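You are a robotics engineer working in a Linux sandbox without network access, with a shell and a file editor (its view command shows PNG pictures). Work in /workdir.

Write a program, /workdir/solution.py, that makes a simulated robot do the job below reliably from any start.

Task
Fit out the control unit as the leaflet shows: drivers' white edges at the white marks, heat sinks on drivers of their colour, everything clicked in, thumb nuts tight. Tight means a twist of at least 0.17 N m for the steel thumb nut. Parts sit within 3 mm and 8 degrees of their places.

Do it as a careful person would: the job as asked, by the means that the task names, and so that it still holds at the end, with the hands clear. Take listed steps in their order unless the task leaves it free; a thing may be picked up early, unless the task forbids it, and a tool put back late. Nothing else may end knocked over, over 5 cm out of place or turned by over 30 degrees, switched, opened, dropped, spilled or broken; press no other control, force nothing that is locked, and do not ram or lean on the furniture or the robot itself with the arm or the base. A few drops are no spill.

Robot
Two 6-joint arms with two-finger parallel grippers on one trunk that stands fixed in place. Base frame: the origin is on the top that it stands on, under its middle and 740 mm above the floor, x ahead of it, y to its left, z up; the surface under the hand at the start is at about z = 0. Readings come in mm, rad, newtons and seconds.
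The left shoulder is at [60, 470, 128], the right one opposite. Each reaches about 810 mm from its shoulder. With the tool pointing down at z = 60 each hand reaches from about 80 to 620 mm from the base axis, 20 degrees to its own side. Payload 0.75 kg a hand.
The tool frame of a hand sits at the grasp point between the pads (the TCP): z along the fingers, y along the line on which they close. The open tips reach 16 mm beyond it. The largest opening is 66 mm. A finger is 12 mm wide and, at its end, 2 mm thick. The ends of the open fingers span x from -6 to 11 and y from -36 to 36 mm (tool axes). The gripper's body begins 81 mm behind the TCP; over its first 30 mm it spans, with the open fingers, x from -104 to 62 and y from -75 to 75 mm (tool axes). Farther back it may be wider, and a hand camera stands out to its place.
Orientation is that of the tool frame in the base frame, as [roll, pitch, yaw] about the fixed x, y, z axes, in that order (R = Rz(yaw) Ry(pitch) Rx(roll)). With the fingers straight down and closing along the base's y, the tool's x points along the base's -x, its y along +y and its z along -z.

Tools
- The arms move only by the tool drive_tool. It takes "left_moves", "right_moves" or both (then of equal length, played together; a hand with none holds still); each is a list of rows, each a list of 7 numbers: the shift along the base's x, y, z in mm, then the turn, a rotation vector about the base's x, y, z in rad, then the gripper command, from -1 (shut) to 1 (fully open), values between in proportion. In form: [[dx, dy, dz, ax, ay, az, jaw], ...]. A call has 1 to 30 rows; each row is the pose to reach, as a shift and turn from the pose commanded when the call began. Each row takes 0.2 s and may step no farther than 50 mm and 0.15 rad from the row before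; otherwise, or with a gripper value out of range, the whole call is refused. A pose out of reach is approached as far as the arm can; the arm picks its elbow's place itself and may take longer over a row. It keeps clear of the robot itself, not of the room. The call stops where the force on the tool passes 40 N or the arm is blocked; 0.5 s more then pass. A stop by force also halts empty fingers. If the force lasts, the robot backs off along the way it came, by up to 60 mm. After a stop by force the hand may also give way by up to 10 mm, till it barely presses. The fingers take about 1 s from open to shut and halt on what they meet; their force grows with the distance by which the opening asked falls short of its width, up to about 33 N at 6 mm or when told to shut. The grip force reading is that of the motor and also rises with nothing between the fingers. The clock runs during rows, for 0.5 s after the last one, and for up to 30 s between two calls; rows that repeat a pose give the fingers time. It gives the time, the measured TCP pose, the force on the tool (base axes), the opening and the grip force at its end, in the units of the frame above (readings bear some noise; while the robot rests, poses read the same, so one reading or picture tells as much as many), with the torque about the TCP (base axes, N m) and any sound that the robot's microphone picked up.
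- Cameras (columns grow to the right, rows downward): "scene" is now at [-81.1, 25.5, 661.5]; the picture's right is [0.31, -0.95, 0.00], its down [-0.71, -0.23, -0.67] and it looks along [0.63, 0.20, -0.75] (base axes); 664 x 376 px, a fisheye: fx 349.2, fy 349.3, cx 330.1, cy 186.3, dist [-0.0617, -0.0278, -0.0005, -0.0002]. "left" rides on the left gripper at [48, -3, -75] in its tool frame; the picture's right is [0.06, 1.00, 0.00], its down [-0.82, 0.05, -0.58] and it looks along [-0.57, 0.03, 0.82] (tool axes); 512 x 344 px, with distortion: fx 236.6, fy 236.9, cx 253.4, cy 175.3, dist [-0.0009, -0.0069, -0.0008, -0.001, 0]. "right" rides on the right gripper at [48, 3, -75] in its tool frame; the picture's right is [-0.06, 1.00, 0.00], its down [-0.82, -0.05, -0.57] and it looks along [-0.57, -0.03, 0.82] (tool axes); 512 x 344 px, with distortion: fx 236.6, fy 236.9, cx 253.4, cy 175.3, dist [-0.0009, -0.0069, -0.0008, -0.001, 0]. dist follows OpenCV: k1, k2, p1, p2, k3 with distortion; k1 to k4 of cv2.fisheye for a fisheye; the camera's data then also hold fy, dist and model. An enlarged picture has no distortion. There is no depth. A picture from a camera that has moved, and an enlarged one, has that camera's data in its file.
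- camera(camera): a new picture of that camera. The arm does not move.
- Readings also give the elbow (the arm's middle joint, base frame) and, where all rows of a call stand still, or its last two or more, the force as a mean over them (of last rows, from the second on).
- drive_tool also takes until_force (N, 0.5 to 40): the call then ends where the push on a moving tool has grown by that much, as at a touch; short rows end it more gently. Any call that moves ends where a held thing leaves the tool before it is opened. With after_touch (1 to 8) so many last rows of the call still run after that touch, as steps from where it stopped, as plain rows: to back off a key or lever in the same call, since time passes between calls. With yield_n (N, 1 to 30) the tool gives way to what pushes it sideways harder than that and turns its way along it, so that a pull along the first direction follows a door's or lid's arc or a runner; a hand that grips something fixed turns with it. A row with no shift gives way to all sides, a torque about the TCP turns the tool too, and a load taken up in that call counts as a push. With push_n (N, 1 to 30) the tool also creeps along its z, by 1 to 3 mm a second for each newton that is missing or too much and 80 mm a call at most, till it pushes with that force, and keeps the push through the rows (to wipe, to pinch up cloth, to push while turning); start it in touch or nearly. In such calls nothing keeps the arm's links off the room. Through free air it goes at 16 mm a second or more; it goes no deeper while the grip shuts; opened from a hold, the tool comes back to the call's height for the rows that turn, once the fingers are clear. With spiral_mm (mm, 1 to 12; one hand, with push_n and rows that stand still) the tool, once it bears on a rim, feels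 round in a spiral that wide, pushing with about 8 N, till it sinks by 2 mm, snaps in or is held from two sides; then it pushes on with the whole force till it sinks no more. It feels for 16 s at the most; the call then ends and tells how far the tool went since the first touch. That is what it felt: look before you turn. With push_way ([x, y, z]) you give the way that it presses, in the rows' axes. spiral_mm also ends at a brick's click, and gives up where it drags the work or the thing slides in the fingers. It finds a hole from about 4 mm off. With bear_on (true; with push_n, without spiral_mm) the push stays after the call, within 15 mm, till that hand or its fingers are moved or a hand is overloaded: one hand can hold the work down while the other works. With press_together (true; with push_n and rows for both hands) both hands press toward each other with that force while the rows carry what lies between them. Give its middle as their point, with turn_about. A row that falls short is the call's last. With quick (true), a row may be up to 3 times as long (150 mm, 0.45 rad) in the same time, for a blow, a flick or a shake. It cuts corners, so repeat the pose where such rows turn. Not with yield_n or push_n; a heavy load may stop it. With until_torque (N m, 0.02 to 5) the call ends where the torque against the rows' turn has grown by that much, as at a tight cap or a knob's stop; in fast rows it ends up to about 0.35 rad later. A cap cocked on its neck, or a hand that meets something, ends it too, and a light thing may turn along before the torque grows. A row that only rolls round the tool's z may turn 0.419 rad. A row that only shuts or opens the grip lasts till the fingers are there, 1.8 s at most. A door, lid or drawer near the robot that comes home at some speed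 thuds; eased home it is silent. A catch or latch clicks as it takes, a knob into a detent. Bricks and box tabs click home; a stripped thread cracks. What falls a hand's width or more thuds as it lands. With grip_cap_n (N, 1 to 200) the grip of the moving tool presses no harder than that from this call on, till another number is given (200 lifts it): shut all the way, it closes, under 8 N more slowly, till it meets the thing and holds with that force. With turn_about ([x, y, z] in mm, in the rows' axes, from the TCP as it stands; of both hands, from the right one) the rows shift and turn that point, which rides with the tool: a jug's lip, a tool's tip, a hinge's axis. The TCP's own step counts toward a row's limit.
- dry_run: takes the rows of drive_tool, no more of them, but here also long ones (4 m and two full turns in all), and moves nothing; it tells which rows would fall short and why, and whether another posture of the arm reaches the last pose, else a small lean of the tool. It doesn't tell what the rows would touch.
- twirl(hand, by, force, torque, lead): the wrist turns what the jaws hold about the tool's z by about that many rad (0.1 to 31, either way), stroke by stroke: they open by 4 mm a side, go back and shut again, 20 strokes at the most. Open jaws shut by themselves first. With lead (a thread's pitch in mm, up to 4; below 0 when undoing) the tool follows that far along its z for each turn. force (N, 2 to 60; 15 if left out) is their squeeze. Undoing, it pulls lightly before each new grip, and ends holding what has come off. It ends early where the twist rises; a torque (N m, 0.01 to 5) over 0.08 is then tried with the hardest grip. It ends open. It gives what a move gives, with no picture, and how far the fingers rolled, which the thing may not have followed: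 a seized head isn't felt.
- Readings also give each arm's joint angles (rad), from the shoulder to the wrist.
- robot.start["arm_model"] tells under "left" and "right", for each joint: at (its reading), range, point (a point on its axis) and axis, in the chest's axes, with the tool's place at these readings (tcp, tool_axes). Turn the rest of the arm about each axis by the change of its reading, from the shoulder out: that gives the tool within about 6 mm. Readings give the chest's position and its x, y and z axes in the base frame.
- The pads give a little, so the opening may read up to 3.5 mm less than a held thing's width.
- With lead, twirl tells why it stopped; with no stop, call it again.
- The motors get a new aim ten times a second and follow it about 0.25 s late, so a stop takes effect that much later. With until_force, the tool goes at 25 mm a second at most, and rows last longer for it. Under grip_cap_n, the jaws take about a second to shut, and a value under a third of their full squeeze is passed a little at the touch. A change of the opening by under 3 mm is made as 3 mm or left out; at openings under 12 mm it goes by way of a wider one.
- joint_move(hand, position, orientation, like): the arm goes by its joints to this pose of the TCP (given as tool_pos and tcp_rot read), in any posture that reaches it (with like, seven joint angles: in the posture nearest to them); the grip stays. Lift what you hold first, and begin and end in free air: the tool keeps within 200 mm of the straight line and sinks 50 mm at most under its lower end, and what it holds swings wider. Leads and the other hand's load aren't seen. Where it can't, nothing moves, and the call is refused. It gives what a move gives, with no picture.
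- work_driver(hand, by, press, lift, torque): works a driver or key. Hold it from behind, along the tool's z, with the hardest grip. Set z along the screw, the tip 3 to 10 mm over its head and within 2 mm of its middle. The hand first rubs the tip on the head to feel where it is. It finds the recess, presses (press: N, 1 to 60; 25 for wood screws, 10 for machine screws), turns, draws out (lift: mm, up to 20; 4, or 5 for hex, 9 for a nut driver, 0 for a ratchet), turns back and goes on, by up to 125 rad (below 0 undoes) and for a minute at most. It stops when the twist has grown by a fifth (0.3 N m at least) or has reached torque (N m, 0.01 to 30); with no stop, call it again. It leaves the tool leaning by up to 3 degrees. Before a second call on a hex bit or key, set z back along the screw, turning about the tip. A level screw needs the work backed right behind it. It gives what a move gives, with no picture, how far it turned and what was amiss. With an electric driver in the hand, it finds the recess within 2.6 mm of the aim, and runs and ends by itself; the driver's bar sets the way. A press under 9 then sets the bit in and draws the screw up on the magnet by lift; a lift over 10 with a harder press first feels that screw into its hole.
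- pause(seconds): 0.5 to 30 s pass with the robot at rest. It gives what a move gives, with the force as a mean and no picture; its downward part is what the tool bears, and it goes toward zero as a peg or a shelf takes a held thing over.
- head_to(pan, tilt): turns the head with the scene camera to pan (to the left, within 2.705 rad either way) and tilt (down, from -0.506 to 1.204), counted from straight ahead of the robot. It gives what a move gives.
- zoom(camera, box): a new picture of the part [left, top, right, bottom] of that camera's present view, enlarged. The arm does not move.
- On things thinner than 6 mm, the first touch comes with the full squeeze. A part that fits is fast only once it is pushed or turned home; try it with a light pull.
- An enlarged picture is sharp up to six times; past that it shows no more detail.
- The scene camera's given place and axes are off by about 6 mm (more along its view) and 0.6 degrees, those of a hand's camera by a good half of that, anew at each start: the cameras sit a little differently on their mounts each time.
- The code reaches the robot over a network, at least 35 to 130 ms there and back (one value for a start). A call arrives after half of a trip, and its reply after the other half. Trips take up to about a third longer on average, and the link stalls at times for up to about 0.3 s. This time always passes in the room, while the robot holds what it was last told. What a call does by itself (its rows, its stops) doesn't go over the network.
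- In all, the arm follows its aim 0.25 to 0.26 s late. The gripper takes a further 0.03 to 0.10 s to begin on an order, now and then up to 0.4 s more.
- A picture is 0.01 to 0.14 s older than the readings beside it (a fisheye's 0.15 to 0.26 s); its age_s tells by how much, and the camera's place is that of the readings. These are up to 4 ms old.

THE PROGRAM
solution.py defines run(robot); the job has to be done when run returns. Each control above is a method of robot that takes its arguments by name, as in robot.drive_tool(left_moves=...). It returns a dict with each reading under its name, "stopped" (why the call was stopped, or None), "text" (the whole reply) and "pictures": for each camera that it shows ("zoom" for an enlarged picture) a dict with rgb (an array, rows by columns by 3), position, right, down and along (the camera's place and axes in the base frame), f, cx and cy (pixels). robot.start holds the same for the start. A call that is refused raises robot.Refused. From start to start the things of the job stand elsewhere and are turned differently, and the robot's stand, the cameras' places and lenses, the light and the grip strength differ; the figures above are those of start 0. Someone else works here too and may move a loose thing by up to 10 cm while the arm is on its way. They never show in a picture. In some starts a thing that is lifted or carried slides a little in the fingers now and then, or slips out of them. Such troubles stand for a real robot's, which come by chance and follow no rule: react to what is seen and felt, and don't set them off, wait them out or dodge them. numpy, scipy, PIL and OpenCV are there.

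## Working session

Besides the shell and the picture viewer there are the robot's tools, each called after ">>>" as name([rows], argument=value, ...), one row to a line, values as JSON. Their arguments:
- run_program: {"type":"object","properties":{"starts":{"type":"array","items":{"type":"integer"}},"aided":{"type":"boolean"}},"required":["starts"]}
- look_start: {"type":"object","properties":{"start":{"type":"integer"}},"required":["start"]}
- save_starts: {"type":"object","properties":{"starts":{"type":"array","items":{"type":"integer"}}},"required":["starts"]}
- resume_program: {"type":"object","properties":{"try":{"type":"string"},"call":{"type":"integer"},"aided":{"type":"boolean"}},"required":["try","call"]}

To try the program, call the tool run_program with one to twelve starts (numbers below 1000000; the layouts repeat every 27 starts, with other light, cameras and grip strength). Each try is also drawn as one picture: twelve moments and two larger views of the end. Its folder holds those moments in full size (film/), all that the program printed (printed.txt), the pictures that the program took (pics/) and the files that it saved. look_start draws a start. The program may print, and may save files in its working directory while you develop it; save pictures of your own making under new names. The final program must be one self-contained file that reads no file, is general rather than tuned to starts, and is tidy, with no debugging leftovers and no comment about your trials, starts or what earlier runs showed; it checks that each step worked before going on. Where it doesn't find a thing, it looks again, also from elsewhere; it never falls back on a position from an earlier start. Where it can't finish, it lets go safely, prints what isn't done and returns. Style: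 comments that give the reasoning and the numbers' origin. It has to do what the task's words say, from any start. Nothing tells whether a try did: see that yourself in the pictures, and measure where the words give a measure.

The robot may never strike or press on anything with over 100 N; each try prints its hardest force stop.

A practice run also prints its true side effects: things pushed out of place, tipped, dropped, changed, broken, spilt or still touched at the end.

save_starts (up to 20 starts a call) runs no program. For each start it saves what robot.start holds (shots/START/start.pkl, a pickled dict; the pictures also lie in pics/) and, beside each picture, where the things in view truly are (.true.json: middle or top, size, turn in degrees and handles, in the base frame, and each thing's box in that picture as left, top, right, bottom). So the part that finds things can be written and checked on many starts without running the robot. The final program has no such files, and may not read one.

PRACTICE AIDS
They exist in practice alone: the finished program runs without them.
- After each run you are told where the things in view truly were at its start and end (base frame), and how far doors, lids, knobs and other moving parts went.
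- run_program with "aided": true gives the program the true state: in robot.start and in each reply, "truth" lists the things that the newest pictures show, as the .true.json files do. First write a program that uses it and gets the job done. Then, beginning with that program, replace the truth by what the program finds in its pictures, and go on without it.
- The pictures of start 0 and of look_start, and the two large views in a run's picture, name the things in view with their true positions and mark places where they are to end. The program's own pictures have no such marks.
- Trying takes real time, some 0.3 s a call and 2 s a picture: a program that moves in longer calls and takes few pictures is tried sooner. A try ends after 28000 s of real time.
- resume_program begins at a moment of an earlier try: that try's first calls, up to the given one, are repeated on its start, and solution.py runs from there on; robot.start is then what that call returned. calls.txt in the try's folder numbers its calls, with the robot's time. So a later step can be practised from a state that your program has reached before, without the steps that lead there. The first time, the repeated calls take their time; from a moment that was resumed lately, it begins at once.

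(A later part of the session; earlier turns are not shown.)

```bash
cd /workdir && cat src/10_maths.py src/20_solids.py src/30_models.py
```

```text
import collections
import functools
import itertools

import cv2
import numpy as np
from scipy.optimize import least_squares, linear_sum_assignment
from scipy.spatial import ConvexHull
from scipy.spatial.transform import Rotation

# ------------------------------------------------------------------ poses (4 x 4 matrices; mm, rad)

DEG = np.pi / 180
EYE = np.eye(4)


def pose(R=np.eye(3), p=(0, 0, 0)):
    T = np.eye(4)
    T[:3, :3], T[:3, 3] = R, p
    return T


def shift(x=0.0, y=0.0, z=0.0):
    return pose(p=(x, y, z))


def rx(a):
    c, s = np.cos(a), np.sin(a)
    return np.array([[1, 0, 0], [0, c, -s], [0, s, c]])


def ry(a):
    c, s = np.cos(a), np.sin(a)
    return np.array([[c, 0, s], [0, 1, 0], [-s, 0, c]])


def rz(a):
    c, s = np.cos(a), np.sin(a)
    return np.array([[c, -s, 0], [s, c, 0], [0, 0, 1]])


def inv(T):
    return pose(T[:3, :3].T, -T[:3, :3].T @ T[:3, 3])


def carry(T, points):
    return np.asarray(points, float) @ T[:3, :3].T + T[:3, 3]


def rotvec(R):
    return Rotation.from_matrix(R[:3, :3]).as_rotvec()


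def rotation(w):
    return cv2.Rodrigues(np.asarray(w, float))[0]


def step(x):
    """The pose that shifts by x[:3] and turns by the rotation vector x[3:]."""
    return pose(rotation(x[3:]), x[:3])


def gap(A, B):
    """Shift and rotation vector from pose A to pose B, in A's axes: A @ step(gap(A, B)) is B."""
    D = inv(A) @ B
    return np.r_[D[:3, 3], rotvec(D)]


def norm(v):
    return float(np.linalg.norm(v))


def unit(v):
    return v / (np.linalg.norm(v, axis=-1, keepdims=True) + 1e-12)


def wrap(a):
    return (a + np.pi) % (2 * np.pi) - np.pi


def yaw_of(T):
    return np.arctan2(T[1, 0], T[0, 0])


def flat(x, y, yaw, z=0.0):
    return pose(rz(yaw), (x, y, z))


# ------------------------------------------------------------------ shapes made of convex solids

# Colours of faces that look up, as the cameras show them under neutral light (RGB).
PAINTS = {
    'mat': (88, 112, 124), 'black': (48, 46, 45), 'finger': (30, 30, 30), 'case': (72, 70, 73),
    'pcb': (45, 92, 52), 'white': (225, 220, 208), 'steel': (120, 118, 116), 'brass': (160, 128, 50),
    'red': (190, 42, 36), 'green': (58, 160, 72), 'blue': (35, 80, 180), 'purple': (120, 60, 170),
    'yellow': (222, 182, 32), 'orange': (225, 105, 42), 'hole': (16, 16, 16),
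}
PAINT_NO = {name: i for i, name in enumerate(PAINTS)}
PAINT_RGB = np.array(list(PAINTS.values()), float)


class Solid:
    """The convex hull of some points. A decal is drawn but takes no room."""

    def __init__(self, points, paint, decal=False):
        self.points = np.array(points, float)
        self.paint, self.decal = PAINT_NO[paint], decal
        planes = []
        for e in ConvexHull(self.points).equations:
            if not any(np.abs(e - known).max() < 1e-4 for known in planes):
                planes.append(e)
        self.planes = np.array(planes)
        self.middle = (self.points.min(0) + self.points.max(0)) / 2
        self.radius = np.linalg.norm(self.points - self.middle, axis=1).max()
        on = np.abs(self.points @ self.planes[:, :3].T + self.planes[:, 3]) < 1e-4
        shared = np.triu(on.astype(int) @ on.T.astype(int), 1)
        self.edges = [(a, b, *np.flatnonzero(on[a] & on[b])[:2]) for a, b in np.argwhere(shared >= 2)]


def box(x, y, z, paint, bevel=0.0, decal=False):
    """x, y, z: (low, high), or one number for a width centred on 0."""
    spans = np.array([s if np.ndim(s) else (-s / 2, s / 2) for s in (x, y, z)], float)
    middle, half = spans.mean(1), np.abs(spans[:, 1] - spans[:, 0]) / 2
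    halves = [half - bevel * (1 - axis) for axis in np.eye(3)] if bevel else [half]
    return Solid([middle + h * s for h in halves for s in itertools.product((-1, 1), repeat=3)], paint, decal)


def about(middle, width):
    return middle - width / 2, middle + width / 2


def disc(x, y, width, z, paint, sides=24, decal=False):
    angles = np.arange(sides) * 2 * np.pi / sides
    return Solid([(x + width / 2 * np.cos(a), y + width / 2 * np.sin(a), h) for h in z for a in angles], paint, decal)


class Shape:
    """Solids that move as one, with points sampled along their edges every so many mm."""

    def __init__(self, solids, spacing=0.7):
        self.solids = solids
        corners = np.vstack([s.points for s in solids])
        self.low, self.high = corners.min(0), corners.max(0)
        self.middle, self.radius = (self.low + self.high) / 2, norm(self.high - self.low) / 2
        self.corners = corners[ConvexHull(corners).vertices]
        rows = []
        for k, solid in enumerate(solids):
            for a, b, f, g in solid.edges:
                A, B = solid.points[a], solid.points[b]
                if norm(B - A) > 0.8:
                    n = max(1, round(norm(B - A) / spacing))
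                    rows += [np.r_[A + (B - A) * (i + 0.5) / n, unit(B - A), solid.planes[f, :3], solid.planes[g, :3],
                                   k, a, b] for i in range(n)]
        rows = np.array(rows)
        rows = rows[self.distance(rows[:, :3]) > -0.03]
        self.edge_at, self.edge_way, self.face_a, self.face_b = (rows[:, i:i + 3] for i in (0, 3, 6, 9))
        self.edge_id = rows[:, 12:].astype(int)
        self.edge_sharp = (self.face_a * self.face_b).sum(1) < np.cos(35 * DEG)

    def distance(self, points):
        """Lower bound of each point's distance from the shape, below 0 inside."""
        best = np.full(len(points), np.inf)
        for s in self.solids:
            if not s.decal:
                best = np.minimum(best, (points @ s.planes[:, :3].T + s.planes[:, 3]).max(1))
        return best


def cast(bodies, origin, rays):
    """First hit of each unit ray on the (shape, pose) pairs: depth, paint, normal and number of the body."""
    n = len(rays)
    depth, paint, body = np.full(n, np.inf), np.zeros(n, int), np.full(n, -1)
    normal = np.tile([0.0, 0.0, 1.0], (n, 1))

    def passing(middle, radius, d):
        along = d @ middle
        return (middle @ middle - along * along < radius * radius) & (along > -radius)

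    for k, (shape, T) in enumerate(bodies):
        R = T[:3, :3]
        o = (origin - T[:3, 3]) @ R
        chosen = np.flatnonzero(passing(carry(T, shape.middle) - origin, shape.radius, rays))
        local = rays[chosen] @ R
        for s in shape.solids if len(chosen) else ():
            near = np.flatnonzero(passing(s.middle - o, s.radius, local))
            if not len(near):
                continue
            slope = local[near] @ s.planes[:, :3].T
            t = -(s.planes[:, :3] @ o + s.planes[:, 3]) / np.where(slope == 0, 1e-12, slope)
            entering = np.where(slope < 0, t, -np.inf)
            face = entering.argmax(1)
            enter = entering[np.arange(len(near)), face]
            index = chosen[near]
            hit = (enter < np.where(slope < 0, np.inf, t).min(1)) & (enter > 0) & (enter < depth[index])
            index = index[hit]
            depth[index], paint[index], body[index] = enter[hit], s.paint, k
            normal[index] = s.planes[face[hit], :3] @ R.T
    return depth, paint, normal, body


def shaded(paint, normal):
    """The light comes from above: upright faces show about half as bright as those that look up."""
    return PAINT_RGB[paint] * (0.5 + 0.5 * np.clip(normal[:, 2:], -0.3, 1))


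# ------------------------------------------------------------------ the things of the job
# All sizes were measured from close pictures. A part's origin is the middle of the face that it sits on
# when it is fitted, with z up and x along the unit.

PCB_TOP, POST_TOP, STUD_TOP = 42.2, 76.2, 94.0
BACK_ROW, FRONT_ROW, POST_X = 22.0, -30.0, 95.0
# The leaflet's order, from the unit's -x end.
DRIVER_X = {'red': -54.0, 'green': -18.0, 'blue': 18.0, 'purple': 54.0}
FUSE_X = {'red': -70.0, 'blue': -47.0, 'yellow': -24.0}
RELAY_X = 4.0
BLOCK_X = {'green': 36.0, 'orange': 65.0}
SOCKET_TOP = {'driver': 50.65, 'fuse': 52.15, 'relay': 51.2, 'block': 53.2}
CHIP_TOP, CHIP_Y, BRIDGE_TOP, NUT_TOP = 7.5, 1.5, 8.8, 13.0
SIDES = (-1, 1)


def unit_solids():
    def socket(kind, x, y, width, depth, paint):
        return box(about(x, width), about(y, depth), (PCB_TOP, SOCKET_TOP[kind]), paint)

    solids = [box(210, 130, (6, 37.1), 'case'), box(170, 112.1, (39.6, PCB_TOP), 'pcb'),
              box(10, about(-6, 10), (PCB_TOP, 42.9), 'black'), socket('relay', RELAY_X, FRONT_ROW, 16.2, 28.1, 'white')]
    for x in DRIVER_X.values():
        solids += [socket('driver', x, BACK_ROW, 20, 24, 'black'), box(about(x, 14.3), (4.85, 8.1), (PCB_TOP, 42.4), 'white')]
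    solids += [socket('fuse', x, FRONT_ROW, 9, 22, 'black') for x in FUSE_X.values()]
    solids += [socket('block', x, FRONT_ROW, 14.1, 25.1, colour) for colour, x in BLOCK_X.items()]
    for side in SIDES:
        solids += [box(about(side * POST_X, 16), about(BACK_ROW, 30), (36, POST_TOP), 'case', 0.9),
                   disc(side * POST_X, BACK_ROW, 5.8, (POST_TOP, STUD_TOP), 'white', 12)]
        solids += [disc(side * 80, y, 5, (PCB_TOP, 43.6), 'steel', 10) for y in (-51, 51)]
    return solids


def driver_solids(colour):
    solids = [box(18, 25, (4, 5.4), colour), box(17, (-12.5, -8.9), (4, 5.85), 'white'),
              box(9, about(CHIP_Y, 9), (5, CHIP_TOP), 'black', 0.4)]
    for side in SIDES:
        solids += [box(about(side * 6.35, 4.3), 23.7, (0, 4), colour)]
        solids += [box(about(side * 6.35, 0.65), about((k - 3.5) * 2.54, 0.65), (-5.8, 0), 'brass') for k in range(8)]
    return solids


def sink_solids(colour):
    return [box(14, 14, (0, 3.6), colour)] + [box(14, about(y, 2.4), (3, 13), colour) for y in (-5.8, 0, 5.8)]


def fuse_solids(colour):
    return [box(4, 18, (0, 11), colour, 0.6), box(5, 19, (10.4, 12.4), colour, 0.3)] + [
        box(0.6, about(side * 4.7, 5.3), (-6.6, 0), 'brass') for side in SIDES]


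def relay_solids(colour):
    return [box(14, 28, (0, 24), colour, 0.8)] + [box(about(side * 3.2, 0.6), about((k - 1.5) * 5.85, 2.6), (-5.8, 0), 'brass')
                                                   for side in SIDES for k in range(4)]


def block_solids(colour):
    return [box(12, 22, (0, 15), colour, 0.8), box(7, 18, (-7.8, 1), colour, 0.5)]


def bridge_solids(colour):
    solids, top = [], (BRIDGE_TOP - 1, BRIDGE_TOP + 0.02)
    for s in SIDES:
        solids += [box((s * 28, s * 106), 26, (0, BRIDGE_TOP), colour), disc(s * POST_X, 0, 6.8, top, 'hole', 16, decal=True)]
        for t in SIDES:
            solids += [box((s * 21.9, s * 24.8), (t * 13, t * 24.8), (top[0], 13), colour),
                       box((s * 13, s * 20.5), (t * 21.9, t * 24.8), (top[0], 13), colour)]
    # The plate in the middle, as wedges round its hole.
    ways = [np.array([np.cos(a), np.sin(a)]) for a in np.arange(17) * np.pi / 8]
    for pair in zip(ways, ways[1:]):
        ring = [p for way in pair for p in (17.2 * way, way / np.abs(way).max() * [28, 25])]
        solids.append(Solid([(*p, z) for p in ring for z in (0, BRIDGE_TOP)], colour))
    return solids


def nut_solids(colour):
    """Its polished sides mirror the mat."""
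    return [disc(0, 0, 22.6, (12, NUT_TOP + 0.02), colour, decal=True), disc(0, 0, 23.2, (4.5, 12.5), 'mat'),
            disc(0, 0, 13.5, (0, 5), 'mat', 12), disc(0, 0, 6.45, (12, NUT_TOP + 0.04), 'hole', 16, decal=True)]


def fan_solids(colour):
    return [box(40, 40, (0, 15), colour, 0.4), disc(0, 0, 17.3, (14, 15.02), 'white', decal=True)]


def rack(length, sockets):
    """The parts came in two racks. sockets: x, width, depth, height, and the middles and width of its slots."""
    solids = [box(length, 44.5, (0, 2.5), 'white')]
    for x, width, depth, top, slots, slot in sockets:
        solids += [box(about(x, width), depth, (1, top), 'white')]
        solids += [box(about(x + dx, slot), depth - 4, (top - 1, top + 0.02), 'case', decal=True) for dx in slots]
    return Shape(solids, 1.5)


UNIT = Shape(unit_solids(), 1.5)
RACK_SEATS = [shift(x, 0, 11) for x in (-72, -24, 24, 72)]
DRIVER_RACK = rack(191, [(T[0, 3], 20, 24, 11, (-6.35, 6.35), 2) for T in RACK_SEATS])
FUSE_RACK = rack(237, [(x, 9, 22, 12.5, (0,), 2.5) for x in (-99.5, -61, -22.5)] + [(17.5, 16, 28, 11.5, (-3.2, 3.2), 2.5)]
                 + [(x, 14, 25, 13.5, (0,), 8.5) for x in (61, 102.5)])
# The leaflet is an A3 board that leans back by 30 degrees; its origin is the middle of its foot.
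LEAFLET = Shape([Solid([(x, y, z) for y in (-210, 210) for x, z in ((0, 0), (150, 257), (200, 0))], 'white')], 6)
ARM_BASE = Shape([disc(0, 0, 220, (0, 22), 'case', 12), disc(0, 0, 150, (0, 190), 'case', 12), box((-220, 0), 130, (0, 90), 'case')], 8)
HEAD_POST = Shape([disc(5, 0, 110, (0, 12), 'steel', 12),
                   Solid([(x, y, z) for y in (-40, 40) for x, z in ((-40, 0), (45, 0), (-120, 400), (-40, 400))], 'case')], 8)
LYING = ry(np.pi / 2)


class Part:
    """A part of the job. seat is its place in the unit's frame; T is where it is, None while that is unknown."""

    def __init__(self, kind, colour, solids, seat, turns=2, lying=False):
        self.kind, self.colour, self.name = kind, colour, f'{colour} {kind}'
        self.shape, self.seat, self.lying = Shape(solids(colour), 1.0 if kind == 'bridge' else 0.5), seat, lying
        self.turns = turns      # so many turns about its z leave it looking the same
        self.T, self.fitted = None, False
        # From this height above its seat it touches nothing yet: 3 mm more than its pins, the studs or the lugs.
        self.lift = 3 + {'bridge': STUD_TOP - POST_TOP, 'nut': STUD_TOP - POST_TOP - BRIDGE_TOP, 'fan': 4.2}.get(kind, -self.shape.low[2])

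    def twins(self, T):
        return [T @ pose(rz(2 * np.pi * k / self.turns)) for k in range(self.turns)]

    def turned_like(self, T, like):
        """The same thing as at T, described by the pose that is nearest to like."""
        M = T[:3, :3].T @ like[:3, :3]
        angle, period = np.arctan2(M[1, 0] - M[0, 1], M[0, 0] + M[1, 1]), 2 * np.pi / self.turns
        return T @ pose(rz(angle if self.kind == 'nut' else period * round(angle / period)))

    def resting(self, R, place):
        """Its pose on the table, turned by R, with its middle over that place."""
        middle = R @ self.shape.middle
        return pose(R, (place[0] - middle[0], place[1] - middle[1], -(self.shape.corners @ R[2]).min()))

    def usual_poses(self, place):
        yaws = np.arange(0, 360 / (1 if self.lying else self.turns), 6 if self.kind == 'bridge' else 15) * DEG
        return [self.resting(rz(yaw) @ (LYING if self.lying else np.eye(3)), place) for yaw in yaws]

    def any_poses(self, place):
        """Rotations some 25 degrees apart."""
        ups = [(0, 0), (np.pi, 0)] + [(lean * DEG, a) for lean, n in ((25, 6), (55, 10), (90, 12), (135, 8))
                                      for a in np.arange(0, 2 * np.pi / self.turns - 0.01, 2 * np.pi / n)]
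        return [self.resting(rz(yaw) @ ry(lean) @ rz(a), place) for lean, a in ups for yaw in np.arange(0, 360, 24) * DEG]


def parts_in_order():
    """The leaflet's steps 2 to 9."""
    on_driver, on_bridge = SOCKET_TOP['driver'] + CHIP_TOP, POST_TOP + BRIDGE_TOP
    return [
        *(Part('driver', c, driver_solids, shift(x, BACK_ROW, SOCKET_TOP['driver']), 1) for c, x in DRIVER_X.items()),
        *(Part('sink', c, sink_solids, shift(x, BACK_ROW + CHIP_Y, on_driver)) for c, x in DRIVER_X.items()),
        *(Part('fuse', c, fuse_solids, shift(x, FRONT_ROW, SOCKET_TOP['fuse']), lying=True) for c, x in FUSE_X.items()),
        Part('relay', 'white', relay_solids, shift(RELAY_X, FRONT_ROW, SOCKET_TOP['relay']), lying=True),
        *(Part('block', c, block_solids, shift(x, FRONT_ROW, SOCKET_TOP['block']), lying=True) for c, x in BLOCK_X.items()),
        Part('bridge', 'orange', bridge_solids, shift(0, BACK_ROW, POST_TOP)),
        *(Part('nut', 'steel', nut_solids, shift(side * POST_X, BACK_ROW, on_bridge), 12) for side in SIDES),
        Part('fan', 'black', fan_solids, shift(0, BACK_ROW, on_bridge), 4)]


# ------------------------------------------------------------------ the hand, in its tool frame

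TIP = np.array([3.3, 0.0, 16.0])        # the middle between the fingers' ends, which are 10 mm wide


def finger_solids(opening):
    """Each finger is an A-frame. From its end, the inner face falls back by 0.10 mm a mm and the outer by 0.46."""
    solids = []
    for side in SIDES:
        def prism(*corners):
            return Solid([(x, side * (opening / 2 + y), z) for x, z in corners
                          for y in (0.103 * (16 - max(z, -34)), 1.8 + 0.455 * (16 - max(z, -34)))], 'finger')

        solids += [prism((3.3, 16), (8.3, 16), (17.9, -34), (8.2, -34), (2, -1.5)),
                   prism((3.3, 16), (-1.7, 16), (-20.1, -34), (-9.9, -34), (2, -1.5)),
                   prism((17.9, -34), (8.2, -34), (19, -58), (27, -60), (29, -52), (27, -46)),
                   prism((-20.1, -34), (-9.9, -34), (-18, -58), (-28, -58)), prism((-27, -56), (26, -56), (22, -70), (-22, -70))]
    return solids


@functools.cache
def fingers(opening):
    return Shape(finger_solids(opening), 0.7)


# Rail, camera, empty camera mount and wrist, each a little larger than it shows in pictures.
HAND_BODY = Shape([box((-28, 30), 152, (-112, -68), 'black'), box((25, 64), 40, (-115, -64), 'black'),
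                   box((-105, -20), 56, (-140, -80), 'black'), box(70, 84, (-235, -112), 'black')], 8)


@functools.cache
def hand_points(opening):
    """Points on the fingers, and on the rest of the hand."""
    on_fingers = fingers(2).edge_at[::5]
    return on_fingers + np.outer(np.sign(on_fingers[:, 1]), [0, opening / 2 - 1, 0]), HAND_BODY.edge_at
```

```bash
cd /workdir && cat src/50_arm.py
```

```text
# ------------------------------------------------------------------ the arms
# The links are those of robot.start['arm_model']: waist, shoulder, elbow and a wrist whose three axes meet.

SHOULDER = {'left': np.array([60, 470, 128.1]), 'right': np.array([60, -470, 128.1])}
JOINT_SIGNS = {'left': np.array([-1, 1, 1, -1, 1, -1]), 'right': np.ones(6)}
UPPER_ARM, FOREARM, HAND, ELBOW_BEND = 305.94, 300.0, 200.0, 0.1974
# The joints' ranges less a margin; the elbow and the wrist also stay away from their straight positions.
LOWEST = np.array([-2.9, -1.7, 0.34, -2.9, 0.35, -2.9])
HIGHEST = np.array([2.9, 1.17, 2.95, 2.9, 2.1, 2.9])
# A joint sticks until its aim has moved by up to this much (rad), as seen in sweeps back and forth.
STICKING = np.array([0.012, 0.055, 0.028, 0.022, 0.018, 0.014])
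BAND = np.array([0.008, 0.035, 0.018, 0.014, 0.012, 0.008])
# The joints' stiffness in N mm per rad.
SPRINGS = np.array([43, 265, 227, 10.4, 37, 10.4]) * 1e3
REACH = 604.0
DOWN = np.diag([-1.0, 1.0, -1.0])


def forward(side, q):
    upper, fore = rz(q[0]) @ ry(q[1] + ELBOW_BEND), rz(q[0]) @ ry(q[1] + q[2])
    R = fore @ rz(q[3]) @ ry(q[4]) @ rz(q[5])
    return pose(R, SHOULDER[side] + UPPER_ARM * upper[:, 2] + FOREARM * fore[:, 2] + HAND * R[:, 2])


def inverse(side, T):
    """Joint angles with the elbow up; for a pose that is too far, those of the arm stretched toward it."""
    wrist = T[:3, 3] - HAND * T[:3, 2] - SHOULDER[side]
    bend = np.arccos(np.clip((wrist @ wrist - UPPER_ARM ** 2 - FOREARM ** 2) / (2 * UPPER_ARM * FOREARM), -1, 1))
    waist, elbow = np.arctan2(wrist[1], wrist[0]), bend + ELBOW_BEND
    shoulder = (np.arctan2(np.hypot(*wrist[:2]), wrist[2]) - ELBOW_BEND
                - np.arctan2(FOREARM * np.sin(bend), UPPER_ARM + FOREARM * np.cos(bend)))
    M = (rz(waist) @ ry(shoulder + elbow)).T @ T[:3, :3]
    return np.array([waist, shoulder, elbow, np.arctan2(M[1, 2], M[0, 2]), np.arccos(np.clip(M[2, 2], -1, 1)),
                     np.arctan2(M[2, 1], -M[2, 0])])


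def slack(q):
    """How far the tightest joint is from the end of its usable range."""
    return float(np.minimum(q - LOWEST, HIGHEST - q).min())


def picture_pose(picture):
    U, _, V = np.linalg.svd(np.array([picture['right'], picture['down'], picture['along']]).T)
    return pose(U @ V, picture['position'])


class Trouble(Exception):
    """A step did not come out as it should."""


class Stopped(Trouble):
    """The robot ended a move early."""


class Link:
    """The robot's controls and its newest readings."""

    def __init__(self, robot):
        self.robot, self.angles = robot, {}
        self.take(robot.start)

    def take(self, reply):
        # The place of the TCP is given with more digits than the joints' angles that it comes from.
        self.last = reply
        for side in SHOULDER:
            q = np.array(reply[f'{side}_joint angles'])[[0, 1, 3, 4, 5, 6]] * JOINT_SIGNS[side]
            self.angles[side] = q
            self.refine(side, pose(forward(side, q)[:3, :3], reply[f'{side}_tool_pos']))
        return reply

    def refine(self, side, T):
        change = wrap(inverse(side, T) - self.angles[side])
        if np.abs(change).max() < 0.03:
            self.angles[side] = self.angles[side] + change

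    def do(self, control, **arguments):
        return self.take(getattr(self.robot, control)(**arguments))

    def zoom(self, camera, box):
        return self.robot.zoom(camera=camera, box=[round(float(b), 1) for b in box])['pictures']['zoom']


class Arm:
    """One arm. Poses are the true ones of its fingers: the readings, corrected by the calibration."""

    def __init__(self, link, side, lens):
        self.link, self.side, self.lens = link, side, lens
        self.base, self.offsets, self.flange = EYE, np.zeros(6), EYE
        self.sights = []                        # joint angles, the unit's pose in the tool frame, and its true pose
        self.mount = self.eye = inv(forward(side, self.q)) @ picture_pose(lens)     # the camera as told, and as it is
        self.tint = View(lens, EYE).tint
        self.aim, self.jaw = self.q, 1.0
        self.lead = np.zeros(6)                 # the way that each joint has turned last
        self.lag = np.zeros(6)                  # how far the aim lay beyond the joints after the last coming in
        self.held = self.grasp = self.grip = None       # the part between the fingers, and its pose in the tool frame

    def reading(self, name):
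        return self.link.last[f'{self.side}_{name}']

    @property
    def q(self):
        return self.link.angles[self.side]

    @property
    def opening(self):
        return self.reading('gripper_width')

    @property
    def T(self):
        return self.place(self.q)

    def place(self, q):
        return self.base @ forward(self.side, q + self.offsets) @ self.flange

    def solve(self, T):
        q = inverse(self.side, inv(self.base) @ T @ inv(self.flange)) - self.offsets
        return np.r_[q[:5], wrap(q[5])]

    def within_reach(self, T):
        """The pose T, drawn level toward the shoulder by as much as it lies out of reach."""
        wrist = carry(inv(self.base) @ T @ inv(self.flange), (0, 0, -HAND)) - SHOULDER[self.side]
        excess = norm(wrist[:2]) - np.sqrt(max(REACH ** 2 - wrist[2] ** 2, 0))
        return shift(*(-max(excess, 0) * unit(wrist[:2]))) @ T

    def calibrate(self):
        """Fits the place of its base, its joints' offsets and its flange to the sights."""
        spreads = np.array([8, 8, 3, 0.01, 0.01, 0.02] + [0.05] * 6 + [1, 1, 1.5, 0.003, 0.003, 0.003])
        foot, weights, x = shift(*SHOULDER[self.side][:2]), np.ones(len(self.sights)), np.zeros(18)

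        def misses(x):
            base, self.offsets, flange = (x * spreads).reshape(3, 6)
            self.base, self.flange = foot @ step(base) @ inv(foot), step(flange)
            return np.array([gap(true, self.place(q) @ seen) for q, seen, true in self.sights]) / [0.3, 0.3, 0.3, 0.002, 0.002, 0.0012]

        for _ in range(3):
            x = least_squares(lambda x: np.r_[x, (misses(x) * weights[:, None]).ravel()], x, method='lm', ftol=1e-4, diff_step=None).x
            weights = 1 / np.sqrt(1 + (misses(x) ** 2).mean(1) / 2)
        log('  calibrate', np.sqrt((misses(x) ** 2).mean(0)), (x * spreads / np.r_[1, 1, 1, [DEG] * 9, 1, 1, 1, [DEG] * 3]))

    def bodies(self):
        """What of the hand hides things from its camera."""
        return [(fingers(round(self.opening * 2) / 2), self.T)] + ([(self.held.shape, self.T @ self.grip)] if self.held else [])

    def look(self, points, margin=0.0):
        """An enlarged picture that shows these points with so many mm round them."""
        lens, X = self.lens, carry(inv(self.T @ self.eye), np.atleast_2d(points))
        depth = np.maximum(X[:, 2:], 30)
        at, pad = lens['f'] * X[:, :2] / depth + [lens['cx'], lens['cy']], lens['f'] * margin / depth
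        size = np.array(lens['rgb'].shape[1::-1], float)
        low, high = np.clip((at - pad).min(0), 0, size), np.clip((at + pad).max(0), 0, size)
        half = size / 2 * np.clip(((high - low) / size).max(), 1 / 6, 1)
        middle = np.clip((low + high) / 2, half, size - half)
        picture = self.link.zoom(self.side, [*(middle - half), *(middle + half)])
        self.link.refine(self.side, picture_pose(picture) @ inv(self.mount))
        return View(picture, self.T @ self.eye, self.tint)

    def rows(self, start, aims):
        A = forward(self.side, start)
        return {f'{self.side}_moves': [[*map(float, B[:3, 3] - A[:3, 3]), *map(float, rotvec(B[:3, :3] @ A[:3, :3].T)), self.jaw]
                                       for B in (forward(self.side, q) for q in aims)]}

    def follow(self, aims, **options):
        """Moves the motors' aim through these joint angles, a row each, or more where a step is too long."""
        path = []
        for start, end in zip([self.aim, *aims], aims):
            n = 1
            while True:
                poses = [forward(self.side, start + (end - start) * k / n) for k in range(n + 1)]
                steps = np.array([gap(A, B) for A, B in zip(poses, poses[1:])])
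                if np.linalg.norm(steps[:, :3], axis=1).max() < 45 and np.linalg.norm(steps[:, 3:], axis=1).max() < 0.14:
                    break
                n += 1 + n // 4
            path += [start + (end - start) * k / n for k in range(1, n + 1)]
            self.lead = np.clip(self.lead + (end - start) / (STICKING / 2), -1, 1)
        # 20 rows turn by less than half a turn, so that their rotation vectors stay unambiguous.
        for first in range(0, len(path), 20):
            reply = self.link.do('drive_tool', **self.rows(self.aim, path[first:first + 20]), **options)
            self.aim = path[first:first + 20][-1]
            if reply['stopped']:
                # After a stop the robot aims at where the hand is.
                self.aim, self.lead = self.q, np.zeros(6)
                if 'left the tool' in reply['stopped']:
                    self.held = None
                raise Stopped(reply['stopped'])
        return reply

    def open_to(self, width, **options):
        self.jaw = float(np.clip(width / 33 - 1, -1, 1))
        return self.follow([self.aim] * 2, **options)

    def come_in(self, aim, way, back=25.0):
        """Arrives at the aim along the direction way, from so many mm back, with every joint last moved as it
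        moves on that way. Then the joints' friction holds the hand off its aim by the same amount each time,
        and the hand goes straight on when the aim does."""
        T = self.place(aim)
        line = [aim + wrap(self.solve(self.within_reach(shift(*-way * d) @ T)) - self.solve(self.within_reach(T)))
                for d in (back, 0.6 * back, 0.25 * back, 0)]
        turning = np.where(line[-1] - line[-2] < -1e-3, -1, 1)
        wound = aim - turning * np.maximum(turning * (aim - line[0]), 1.3 * STICKING)
        return self.follow([line[0], wound, wound, *(wound + (aim - wound) * k for k in (0.4, 0.75, 1, 1, 1))])

    def settle(self, target, way, tolerance=0.3, tries=4):
        """Comes in along way until the fingertips stand within so many mm of the target's line."""
        goal = self.solve(target)
        for _ in range(tries):
            self.come_in(goal + self.lag, way)
            self.lag = self.aim - self.q
            miss = carry(self.T, TIP) - carry(target, TIP)
            log('    settle', miss, rotvec(self.T @ inv(target)) / DEG, self.lag * 1000)
            if norm(np.cross(miss, way)) < tolerance and abs(miss @ way) < 1.5 and norm(gap(self.T, target)[3:]) < 0.5 * DEG:
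                break

    def leaning(self, force, point):
        """By how much the aim must go beyond the joints for that point of the hand to press with that force (N)."""
        local = carry(inv(self.T), point)
        slopes = np.array([carry(self.place(self.q + 1e-4 * axis), local) - point for axis in np.eye(6)]) / 1e-4
        return slopes @ force / SPRINGS

    def glide(self, poses, **options):
        """Goes on from where the hand is through these poses. A joint that turns back is first given its slack."""
        q, lead, aims = self.q, self.lead, []
        sag = self.aim - q - lead * BAND / 2
        for T in poses:
            new = q + wrap(self.solve(self.within_reach(T)) - q)
            turned = np.where(np.abs(new - q) > 0.002, np.sign(new - q), lead)
            if (turned * lead < 0).any():
                aims.append(q + sag + turned * BAND / 2)
            q, lead = new, turned
            aims.append(q + sag + lead * BAND / 2)
        reply = self.follow([*aims, aims[-1]], **options)
        self.lead = lead
        return reply
```

```bash
cd /workdir && cat src/60_room.py src/65_grasps.py
```

```text
# ------------------------------------------------------------------ where everything is, and moving through it

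UP = np.array([0.0, 0.0, 1.0])


def nearest(points, bodies, beyond=60.0):
    """Least distance of the points from the (shape, pose) pairs, or beyond if that is less."""
    for shape, T in bodies:
        local = (points - T[:3, 3]) @ T[:3, :3]
        local = local[((local > shape.low - beyond) & (local < shape.high + beyond)).all(1)]
        if len(local):
            beyond = min(beyond, shape.distance(local).min())
    return beyond


class Room:
    """The arms, the unit, the parts and what stands about."""

    def __init__(self, robot):
        self.link = Link(robot)
        self.arms = [Arm(self.link, side, robot.start['pictures'][side]) for side in SHOULDER]
        self.parts = parts_in_order()
        self.unit = self.leaflet = None
        self.racks = {}                 # shape: pose
        self.fixed = [(ARM_BASE, shift(*place[:2])) for place in SHOULDER.values()] + [(HEAD_POST, EYE)]

    def other(self, arm):
        return self.arms[arm is self.arms[0]]

    def fitted(self):
        return [(part.shape, self.unit @ part.seat) for part in self.parts if part.fitted]

    def bodies(self, but=None):
        """All that stands on the table."""
        loose = [(part.shape, part.T) for part in self.parts if part.T is not None and not part.fitted and part is not but]
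        return [(UNIT, self.unit), (LEAFLET, self.leaflet), *self.racks.items(), *self.fitted(), *loose, *self.fixed]

    def clearance(self, arm, q, opening, bodies, load=None):
        """How near the fingers with their load come to the bodies, and how near the rest of the arm comes to
        them or to the table."""
        T = arm.place(q)
        on_fingers, on_hand = (carry(T, points) for points in hand_points(round(opening)))
        if load is not None:
            on_fingers = np.vstack([on_fingers, carry(T, load)])
        elbow = SHOULDER[arm.side] + UPPER_ARM * (rz(q[0]) @ ry(q[1] + ELBOW_BEND))[:, 2]
        forearm = np.linspace(elbow, carry(T, (0, 0, -HAND)), 12)
        # A stud could pass between the hand's points, so the unit's corners are tried against the hand too.
        studs = carry(self.unit, [(side * POST_X, BACK_ROW, STUD_TOP) for side in SIDES])
        return nearest(on_fingers, bodies, 30), min(nearest(on_hand, bodies), on_hand[:, 2].min(), nearest(studs, [(HAND_BODY, T)]),
                                                    nearest(forearm, [(LEAFLET, self.leaflet)], 100) - 40)

    def home(self, arm, waist):
        """Joint angles with the hand drawn in and high up, where it can turn freely."""
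        q = arm.solve(pose(DOWN, SHOULDER[arm.side] * [1, 1, 0] + [230, 0, 260]))
        return np.r_[waist, q[1:5], 0.0]

    def travel(self, arm, goal):
        """Takes the hand to the goal, as high as it has to go over what lies between; by way of home if need be."""
        other = self.other(arm)
        bodies = self.bodies() + [(HAND_BODY, other.T), *other.bodies()]
        load = None if arm.held is None else carry(arm.grip, arm.held.shape.edge_at[::12])
        opening, start = max(arm.opening, 33 * (arm.jaw + 1)), arm.q

        def raised(q, rise):
            return q + wrap(arm.solve(arm.within_reach(shift(z=rise) @ arm.place(q))) - q) if rise else q

        def room_at(q):
            points = carry(arm.place(q), TIP[None] if load is None else np.vstack([TIP, load]))
            return min(*self.clearance(arm, q, opening, bodies, load), points[:, 2].min() - 5)

        def over(stations):
            """The way through the stations, raised where it is tight, and the least room along it."""
            line = [start]
            for a, b in zip(stations, stations[1:]):
                steps = max(np.abs(b - a).max() / 0.12, norm(arm.place(a)[:3, 3] - arm.place(b)[:3, 3]) / 25)
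                line += list(np.linspace(a, b, int(steps) + 2)[1:])
            rises = [next((rise for rise in range(0, 160, 15) if room_at(raised(q, rise)) > 18), 0) for q in line]
            # The hand trails its aim by more than a row, so it goes up two rows early and comes down two late.
            rises = [max(rises[max(k - 2, 0):k + 3]) for k in range(len(line))]
            middle = [raised(q, rise) for q, rise in zip(line, rises)]
            up = [raised(start, rise) for rise in range(15, rises[0], 15)]
            down = [raised(goal, rise) for rise in range(0, rises[-1], 15)][::-1]
            return [*up, *middle[:1] * 2, *middle[1:], *middle[-1:], *down], min(map(room_at, middle + up[1:] + down[:-2]))

        here, there = (np.r_[self.home(arm, q[0])[:5], q[5]] for q in (start, goal))
        enough, tried = min(15, room_at(start) - 2, room_at(goal) - 2), []
        for stations in ([start, goal], [start, there, goal], [start, here, goal], [start, here, there, goal]):
            tried.append(over(stations))
            if tried[-1][1] > max(enough, 5):
                break
        way, room = max(tried, key=lambda entry: entry[1])
        log('  travel', arm.side, len(tried), len(way), room)
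        if room < min(enough, 3):
            raise Trouble(f'the {arm.side} hand has no free way')
        arm.follow(way)

    def park(self, arm):
        """Out of the way of the other arm."""
        if abs(arm.q[0]) > 0.1 or norm(arm.q[1:5] - self.home(arm, 0)[1:5]) > 0.2:
            self.travel(arm, np.r_[self.home(arm, 0)[:5], arm.q[5]])

    # -------------------------------------------------------------- the scene camera

    def plan_view(self):
        """A plan of the table, taken with both arms swung out of the picture."""
        for arm in self.arms:
            if self.unit is not None:
                self.park(arm)
            arm.follow([self.home(arm, 0.9 * np.sign(SHOULDER[arm.side][1]))])
        self.link.do('head_to', pan=0.0, tilt=1.0)
        lens = self.link.robot.camera(camera='scene')['pictures']['scene']
        corners = [[(x, y, 0) for x in xs for y in (y0, y0 + 360)] for xs in ((-40, 310), (280, 680)) for y0 in (-660, -340, -20, 300)]
        plan = stitched(lens, [self.link.zoom('scene', scene_box(lens, points)) for points in corners])
        for arm in self.arms:
            arm.follow([self.home(arm, 0)])
        return plan

    def survey(self):
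        """Finds the unit, what stands about and every part that is still loose."""
        survey = Survey(self.plan_view())
        for shape, T in self.fixed:
            survey.explain(shape, T, wholly=True, doubt=12)
        self.unit = survey.unit()
        for shape, T in [(UNIT, self.unit), *self.fitted()]:
            survey.explain(shape, T)
        self.leaflet = survey.leaflet()
        survey.explain(LEAFLET, self.leaflet, wholly=True, doubt=8)
        self.racks = dict(survey.racks())
        for shape, T in self.racks.items():
            survey.explain(shape, T)
        loose = [part for part in self.parts if not part.fitted and all(arm.held is not part for arm in self.arms)]
        for part in loose:
            part.T = None
            if part.kind == 'bridge':
                found = survey.best(part.shape, survey.peaks(part.colour, 100, BRIDGE_TOP, 2), 2, 60)
                if found and found.share > 0.3:
                    survey.explain(part.shape, found.T)
                    part.T = found.T
        for part, found in survey.parts([part for part in loose if part.kind != 'bridge']):
            if found.share > 0.1 and found.score > 0.2:
                part.T = found.T

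    # -------------------------------------------------------------- calibration

    def calibrate_eye(self, arm):
        """Finds how the camera really sits on the hand from the fingers that it sees."""
        tool = inv(arm.mount)
        prior = adjoint(tool).T @ stiffness([2.5, 2.5, 4, 0.2, 0.2, 0.2]) @ adjoint(tool)
        for width in (66, 20):
            arm.open_to(width)
            view = arm.look(carry(arm.T, [TIP + [0, side * width / 2, -10] for side in SIDES]), 16)
            view.T = EYE
            found = max((fit(view, fingers(round(arm.opening, 1)), shift(z=depth) @ tool, prior, reach, expected=tool)
                         for depth, reach in ((0, 1), (0, 5), (-5, 4), (5, 4))), key=lambda f: f.score)
            log('eye', arm.side, found.score, gap(inv(arm.mount), found.T))
            if found.score > 0.35:
                tool, prior = found.T, prior + found.info
                arm.eye = inv(tool)

    def viewpoints(self, arm, count):
        """Postures that show the unit well and differ as much as they can."""
        random, bodies = np.random.default_rng(0), self.bodies()
        middle, postures = carry(self.unit, (0, 0, PCB_TOP)), []
        for _ in range(600):
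            # The fingers leave free the part of the picture that lies less than 25 degrees off their direction.
            R = rotation([*random.uniform(-0.75, 0.75, 2), 0]) @ DOWN @ rz(random.uniform(-np.pi, np.pi))
            camera = middle - random.uniform(215, 270) * R @ ry(-16 * DEG)[:, 2]
            q = arm.solve(pose(R, camera - R @ arm.eye[:3, 3]))
            if slack(q) > 0.15 and camera[2] > 220 and np.greater(self.clearance(arm, q, 66, bodies), (29, 50)).all():
                postures.append(q)
        if not postures:
            return []
        chosen = [min(postures, key=lambda q: abs(q[3]) + abs(q[4] - 1.3) + abs(q[5]))]
        while len(chosen) < min(count, len(postures)):
            chosen.append(max(postures, key=lambda q: min(norm((q - c) * [1, 2, 2, 2, 2, 0.6]) for c in chosen)))
        return sorted(chosen, key=lambda q: q[5])

    def calibrate_arm(self, arm):
        """The joints read up to 5 degrees wrong. Views of the unit from several postures tell by how much."""
        arm.open_to(66)
        middle = shift(z=PCB_TOP)
        for q in self.viewpoints(arm, 7):
            self.travel(arm, q)
            arm.follow([q] * 3)
            view = arm.look(carry(self.unit, middle[:3, 3]), 125)
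            found = locate(view, UNIT, [self.unit @ pose(rz(a * DEG)) for a in (-8, -4, 0, 4, 8)], 50, [30, 30, 20, 5, 5, 8],
                           blind=arm.bodies(), level=False, tries=3)
            found = fit(view, UNIT, found.T, stiffness([30, 30, 30, 5, 5, 5]), 3, arm.bodies(), arm.bodies(), most=1200)
            log('unit view', arm.side, found.score, found.count, gap(self.unit, found.T))
            if found.score > 0.45:
                arm.sights.append((arm.q, inv(arm.T) @ found.T @ middle, self.unit @ middle))
                arm.calibrate()
        if len(arm.sights) < 4:
            raise Trouble(f'the {arm.side} hand has too few good views of the unit')
        self.park(arm)

    def set_up(self):
        for arm in self.arms:
            # Drawing in first keeps the hand clear of whatever stands in front of it.
            arm.follow([np.r_[arm.q[0], self.home(arm, 0)[1:5], arm.q[5]], self.home(arm, 0)])
            self.calibrate_eye(arm)
        self.survey()
        for arm in self.arms[::-1]:
            self.calibrate_arm(arm)

# ------------------------------------------------------------------ ways to hold the parts

# T is the tool's pose in the part's frame; axis is the part's axis along which the fingers close.
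Grasp = collections.namedtuple('Grasp', 'number T axis width upright cost')
# A way to work on a part that has the pose T, with the fingers opened so far.
Option = collections.namedtuple('Option', 'cost arm grasp T opening')

# For each kind: closing axis, the box whose two faces the pads may take, and a cost. The fuses, the relay and
# the blocks leave their upper ends free when held by their narrow sides: that is where the other hand takes them.
PINCHES = {
    'driver': [(0, (18, 25, 0, 5.4), 0), (1, (18, 25, 0, 5.6), 4)],
    'sink': [(1, (14, 14, 0, 13), 0), (0, (14, 14, 0, 13), 1)],
    'fuse': [(0, (4.4, 18, 0, 12.4), 0), (1, (4.6, 18.2, 0, 9), 20)],
    'relay': [(0, (14, 28, 0, 24), 0), (1, (14, 28, 0, 18), 20)],
    'block': [(0, (12, 22, 0, 15), 0), (1, (12, 22, 0, 11), 20)],
    'bridge': [(1, (40, 50, 0, BRIDGE_TOP), 0)],
    'nut': [(axis, (23.4, 23.4, 4.2, NUT_TOP), 0) for axis in (0, 1)],
    'fan': [(axis, (40, 40, 0, 15), 0) for axis in (0, 1)],
}
HANDS_APART = 20.0
DEEPEST, SPARE = 9.5, 0.8       # how far the tips go down a face at most, and how far they stay from its end


@functools.cache
def grasps_of(kind):
    grasps = []
    for axis, (width, depth, low, high), cost in PINCHES[kind]:
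        size, middle, closing = np.array([width, depth, high - low]), np.array([0, 0, (low + high) / 2]), np.eye(3)[axis]
        for k, sign, flip, tilt in itertools.product((1 - axis, 2), SIDES, SIDES, np.arange(-32, 33, 8) * DEG):
            straight = sign * np.eye(3)[k]
            z = rotation(tilt * closing) @ straight
            R = np.column_stack([np.cross(flip * closing, z), flip * closing, z])
            # Of a tilted tip, the lower corner counts; the pad's middle stays on the middle of the face.
            deep = min(DEEPEST, size[k] - SPARE - 5 * abs(np.sin(tilt)))
            tip = middle + straight * (0.7 * deep - size[k] / 2) + z * 0.3 * deep / np.cos(tilt)
            # A nut must lie on the axis that the wrist rolls about.
            T = pose(R, tip - R @ (TIP * [kind != 'nut', 1, 1]))
            grasps.append(Grasp(len(grasps), T, axis, size[axis], straight[2] < 0, cost + abs(tilt) / DEG * (1.0 if kind == 'nut' else 0.12)))
    return grasps


def pulled_back(T, distance):
    return T @ shift(z=-distance)


@functools.cache
def hands_apart(kind, first, second):
    """The room between two hands that hold a part by these of its grasps; 0 if their fingers would touch."""
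    a, b = grasps_of(kind)[first], grasps_of(kind)[second]
    if nearest(carry(b.T, hand_points(round(b.width + 6))[0]), [(fingers(round(a.width)), a.T)], 5) < 0:
        return 0.0
    return min(nearest(carry(p.T, np.vstack(hand_points(round(p.width + 10)))), [(HAND_BODY, q.T)]) for p, q in ((a, b), (b, a)))


class Planner(Room):
    def options(self, arm, part, twins, grasps, rise):
        """The ways in which the arm can work on the part at one of its twin poses and rise straight up from there, best first."""
        bodies = [(shape, at) for shape, at in self.bodies(but=part) if norm(carry(at, shape.middle) - twins[0][:3, 3]) < shape.radius + 400]
        found = []
        for twin, grasp in itertools.product(twins, grasps):
            tool = twin @ grasp.T
            lean = np.arccos(np.clip(-tool[2, 2], -1, 1))
            if lean > 50 * DEG:
                continue
            q, above = arm.solve(tool), arm.solve(shift(z=rise) @ tool)
            free = min(slack(q), slack(above))
            if free < 0 or abs(q[5] - above[5]) > 1:
                continue
            for play, cost in ((5.0, 0), (2.5, 3)):
                opening = max(grasp.width + 2 * play, 13)
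                fingers_room, hand_room = self.clearance(arm, q, opening, bodies)
                fingers_room = min(fingers_room, carry(tool, hand_points(round(opening))[0])[:, 2].min() + 0.3)
                if fingers_room > 0.4 and hand_room > 5:
                    cost += grasp.cost + lean / DEG * 0.05 + 25 * max(0.25 - free, 0) + 0.3 * max(25 - hand_room, 0) + 0.1 * abs(q[5])
                    found.append(Option(cost, arm, grasp, twin, opening))
                    break
        return sorted(found, key=lambda option: option.cost)

    def fittings(self, arm, part, grasps=None):
        grasps = grasps or [grasp for grasp in grasps_of(part.kind) if grasp.upright and grasp.cost < 20]
        return self.options(arm, part, part.twins(self.unit @ part.seat), grasps, part.lift + 2)

    def takings(self, arm, part, T):
        return self.options(arm, part, part.twins(T)[:3] if part.kind == 'nut' else [T], grasps_of(part.kind), 8)

    def meeting(self, part, giver, given, taker, taken):
        """A pose in the air at which one hand can take the part from the other, given the two grasps."""
        a, b = given.T[:3, 2], taken.T[:3, 2]
        apart = unit(a - b)
        down = unit(a + b) if norm(a + b) > 0.1 else given.T[:3, 0]
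        own, across = np.column_stack([apart, down, np.cross(apart, down)]), unit(SHOULDER[taker.side] - SHOULDER[giver.side])
        found, bodies = [], self.bodies(but=part)
        for x, y, z, yaw, swing in itertools.product((170, 230, 290), (-90, 0, 90), (90, 150, 210), (-0.5, 0, 0.5), np.arange(-1.2, 1.3, 0.4)):
            R = rz(yaw) @ ry(swing) @ np.column_stack([across, -UP, np.cross(across, -UP)]) @ own.T
            T = pose(R, (x, y, z))
            postures = giver.solve(T @ given.T), taker.solve(T @ taken.T), taker.solve(pulled_back(T @ taken.T, 60))
            free = min(map(slack, postures))
            if free > 0.08:
                found.append((z / 60 + abs(swing) + abs(yaw) + 15 * max(0.35 - free, 0), T, postures))
        for cost, T, postures in sorted(found, key=lambda entry: entry[0])[:60]:
            if all(min(self.clearance(arm, q, 40, bodies)) > 25 for arm, q in zip((giver, taker, taker), postures)):
                return T
        return None

    def route(self, part, T, fittings):
        """The best way from pose T to the seat: (taking, meeting or None, fitting), or None if there is none."""
        takings = [option for arm in self.arms for option in self.takings(arm, part, T)]
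        pairs = sorted(itertools.product(takings, fittings), key=lambda pair: pair[0].cost + pair[1].cost)
        for taking, fitting in pairs:
            if taking.arm is fitting.arm and taking.grasp is fitting.grasp:
                return taking, None, fitting
        if T[2, 2] > 0.8:
            return None
        crossed = [(taking, fitting, hands_apart(part.kind, taking.grasp.number, fitting.grasp.number))
                   for taking, fitting in pairs if taking.arm is not fitting.arm and taking.grasp.axis != fitting.grasp.axis]
        crossed.sort(key=lambda entry: entry[0].cost + entry[1].cost + 0.3 * max(HANDS_APART + 15 - entry[2], 0))
        for taking, fitting, _ in [entry for entry in crossed if entry[2] > HANDS_APART][:8]:
            meeting = self.meeting(part, taking.arm, taking.grasp, fitting.arm, fitting.grasp)
            if meeting is not None:
                return taking, meeting, fitting
        return None

    def free_poses(self, part, T):
        """Poses on free spots between the arms in which the part lies on the side that is lowest at T."""
        bodies = self.bodies(but=part)
        upper = np.abs(T[2, :3]).argmax()
        axis = T[:3, upper] * np.sign(T[2, upper])
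        level = Rotation.align_vectors([UP], [axis])[0].as_matrix() @ T[:3, :3]
        found = []
        for x, y, yaw in itertools.product(range(120, 440, 30), range(-180, 181, 30), np.arange(8) * np.pi / 4):
            rest = part.resting(rz(yaw) @ level, (x, y))
            room = nearest(carry(rest, part.shape.edge_at[::25]), bodies, 45)
            if room > 12:
                found.append((np.hypot(x - 200, 2 * y) / 10 - room + norm(gap(T, rest)[3:]), rest))
        return [rest for _, rest in sorted(found, key=lambda entry: entry[0])]

    def detour(self, part, fittings):
        """A way to take the part and to lay it down where a route begins: (taking, laying), or None."""
        takings = sorted((option for arm in self.arms for option in self.takings(arm, part, part.T)), key=lambda option: option.cost)
        for rest in self.free_poses(part, part.T)[:120:3] if takings else ():
            for taking in takings[:12]:
                twin = rest @ inv(part.T) @ taking.T
                laying = self.options(taking.arm, part, [twin], [taking.grasp], 8)
                if laying:
                    if self.route(part, rest, fittings):
                        return taking, laying[0]
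                    break
        return None
```

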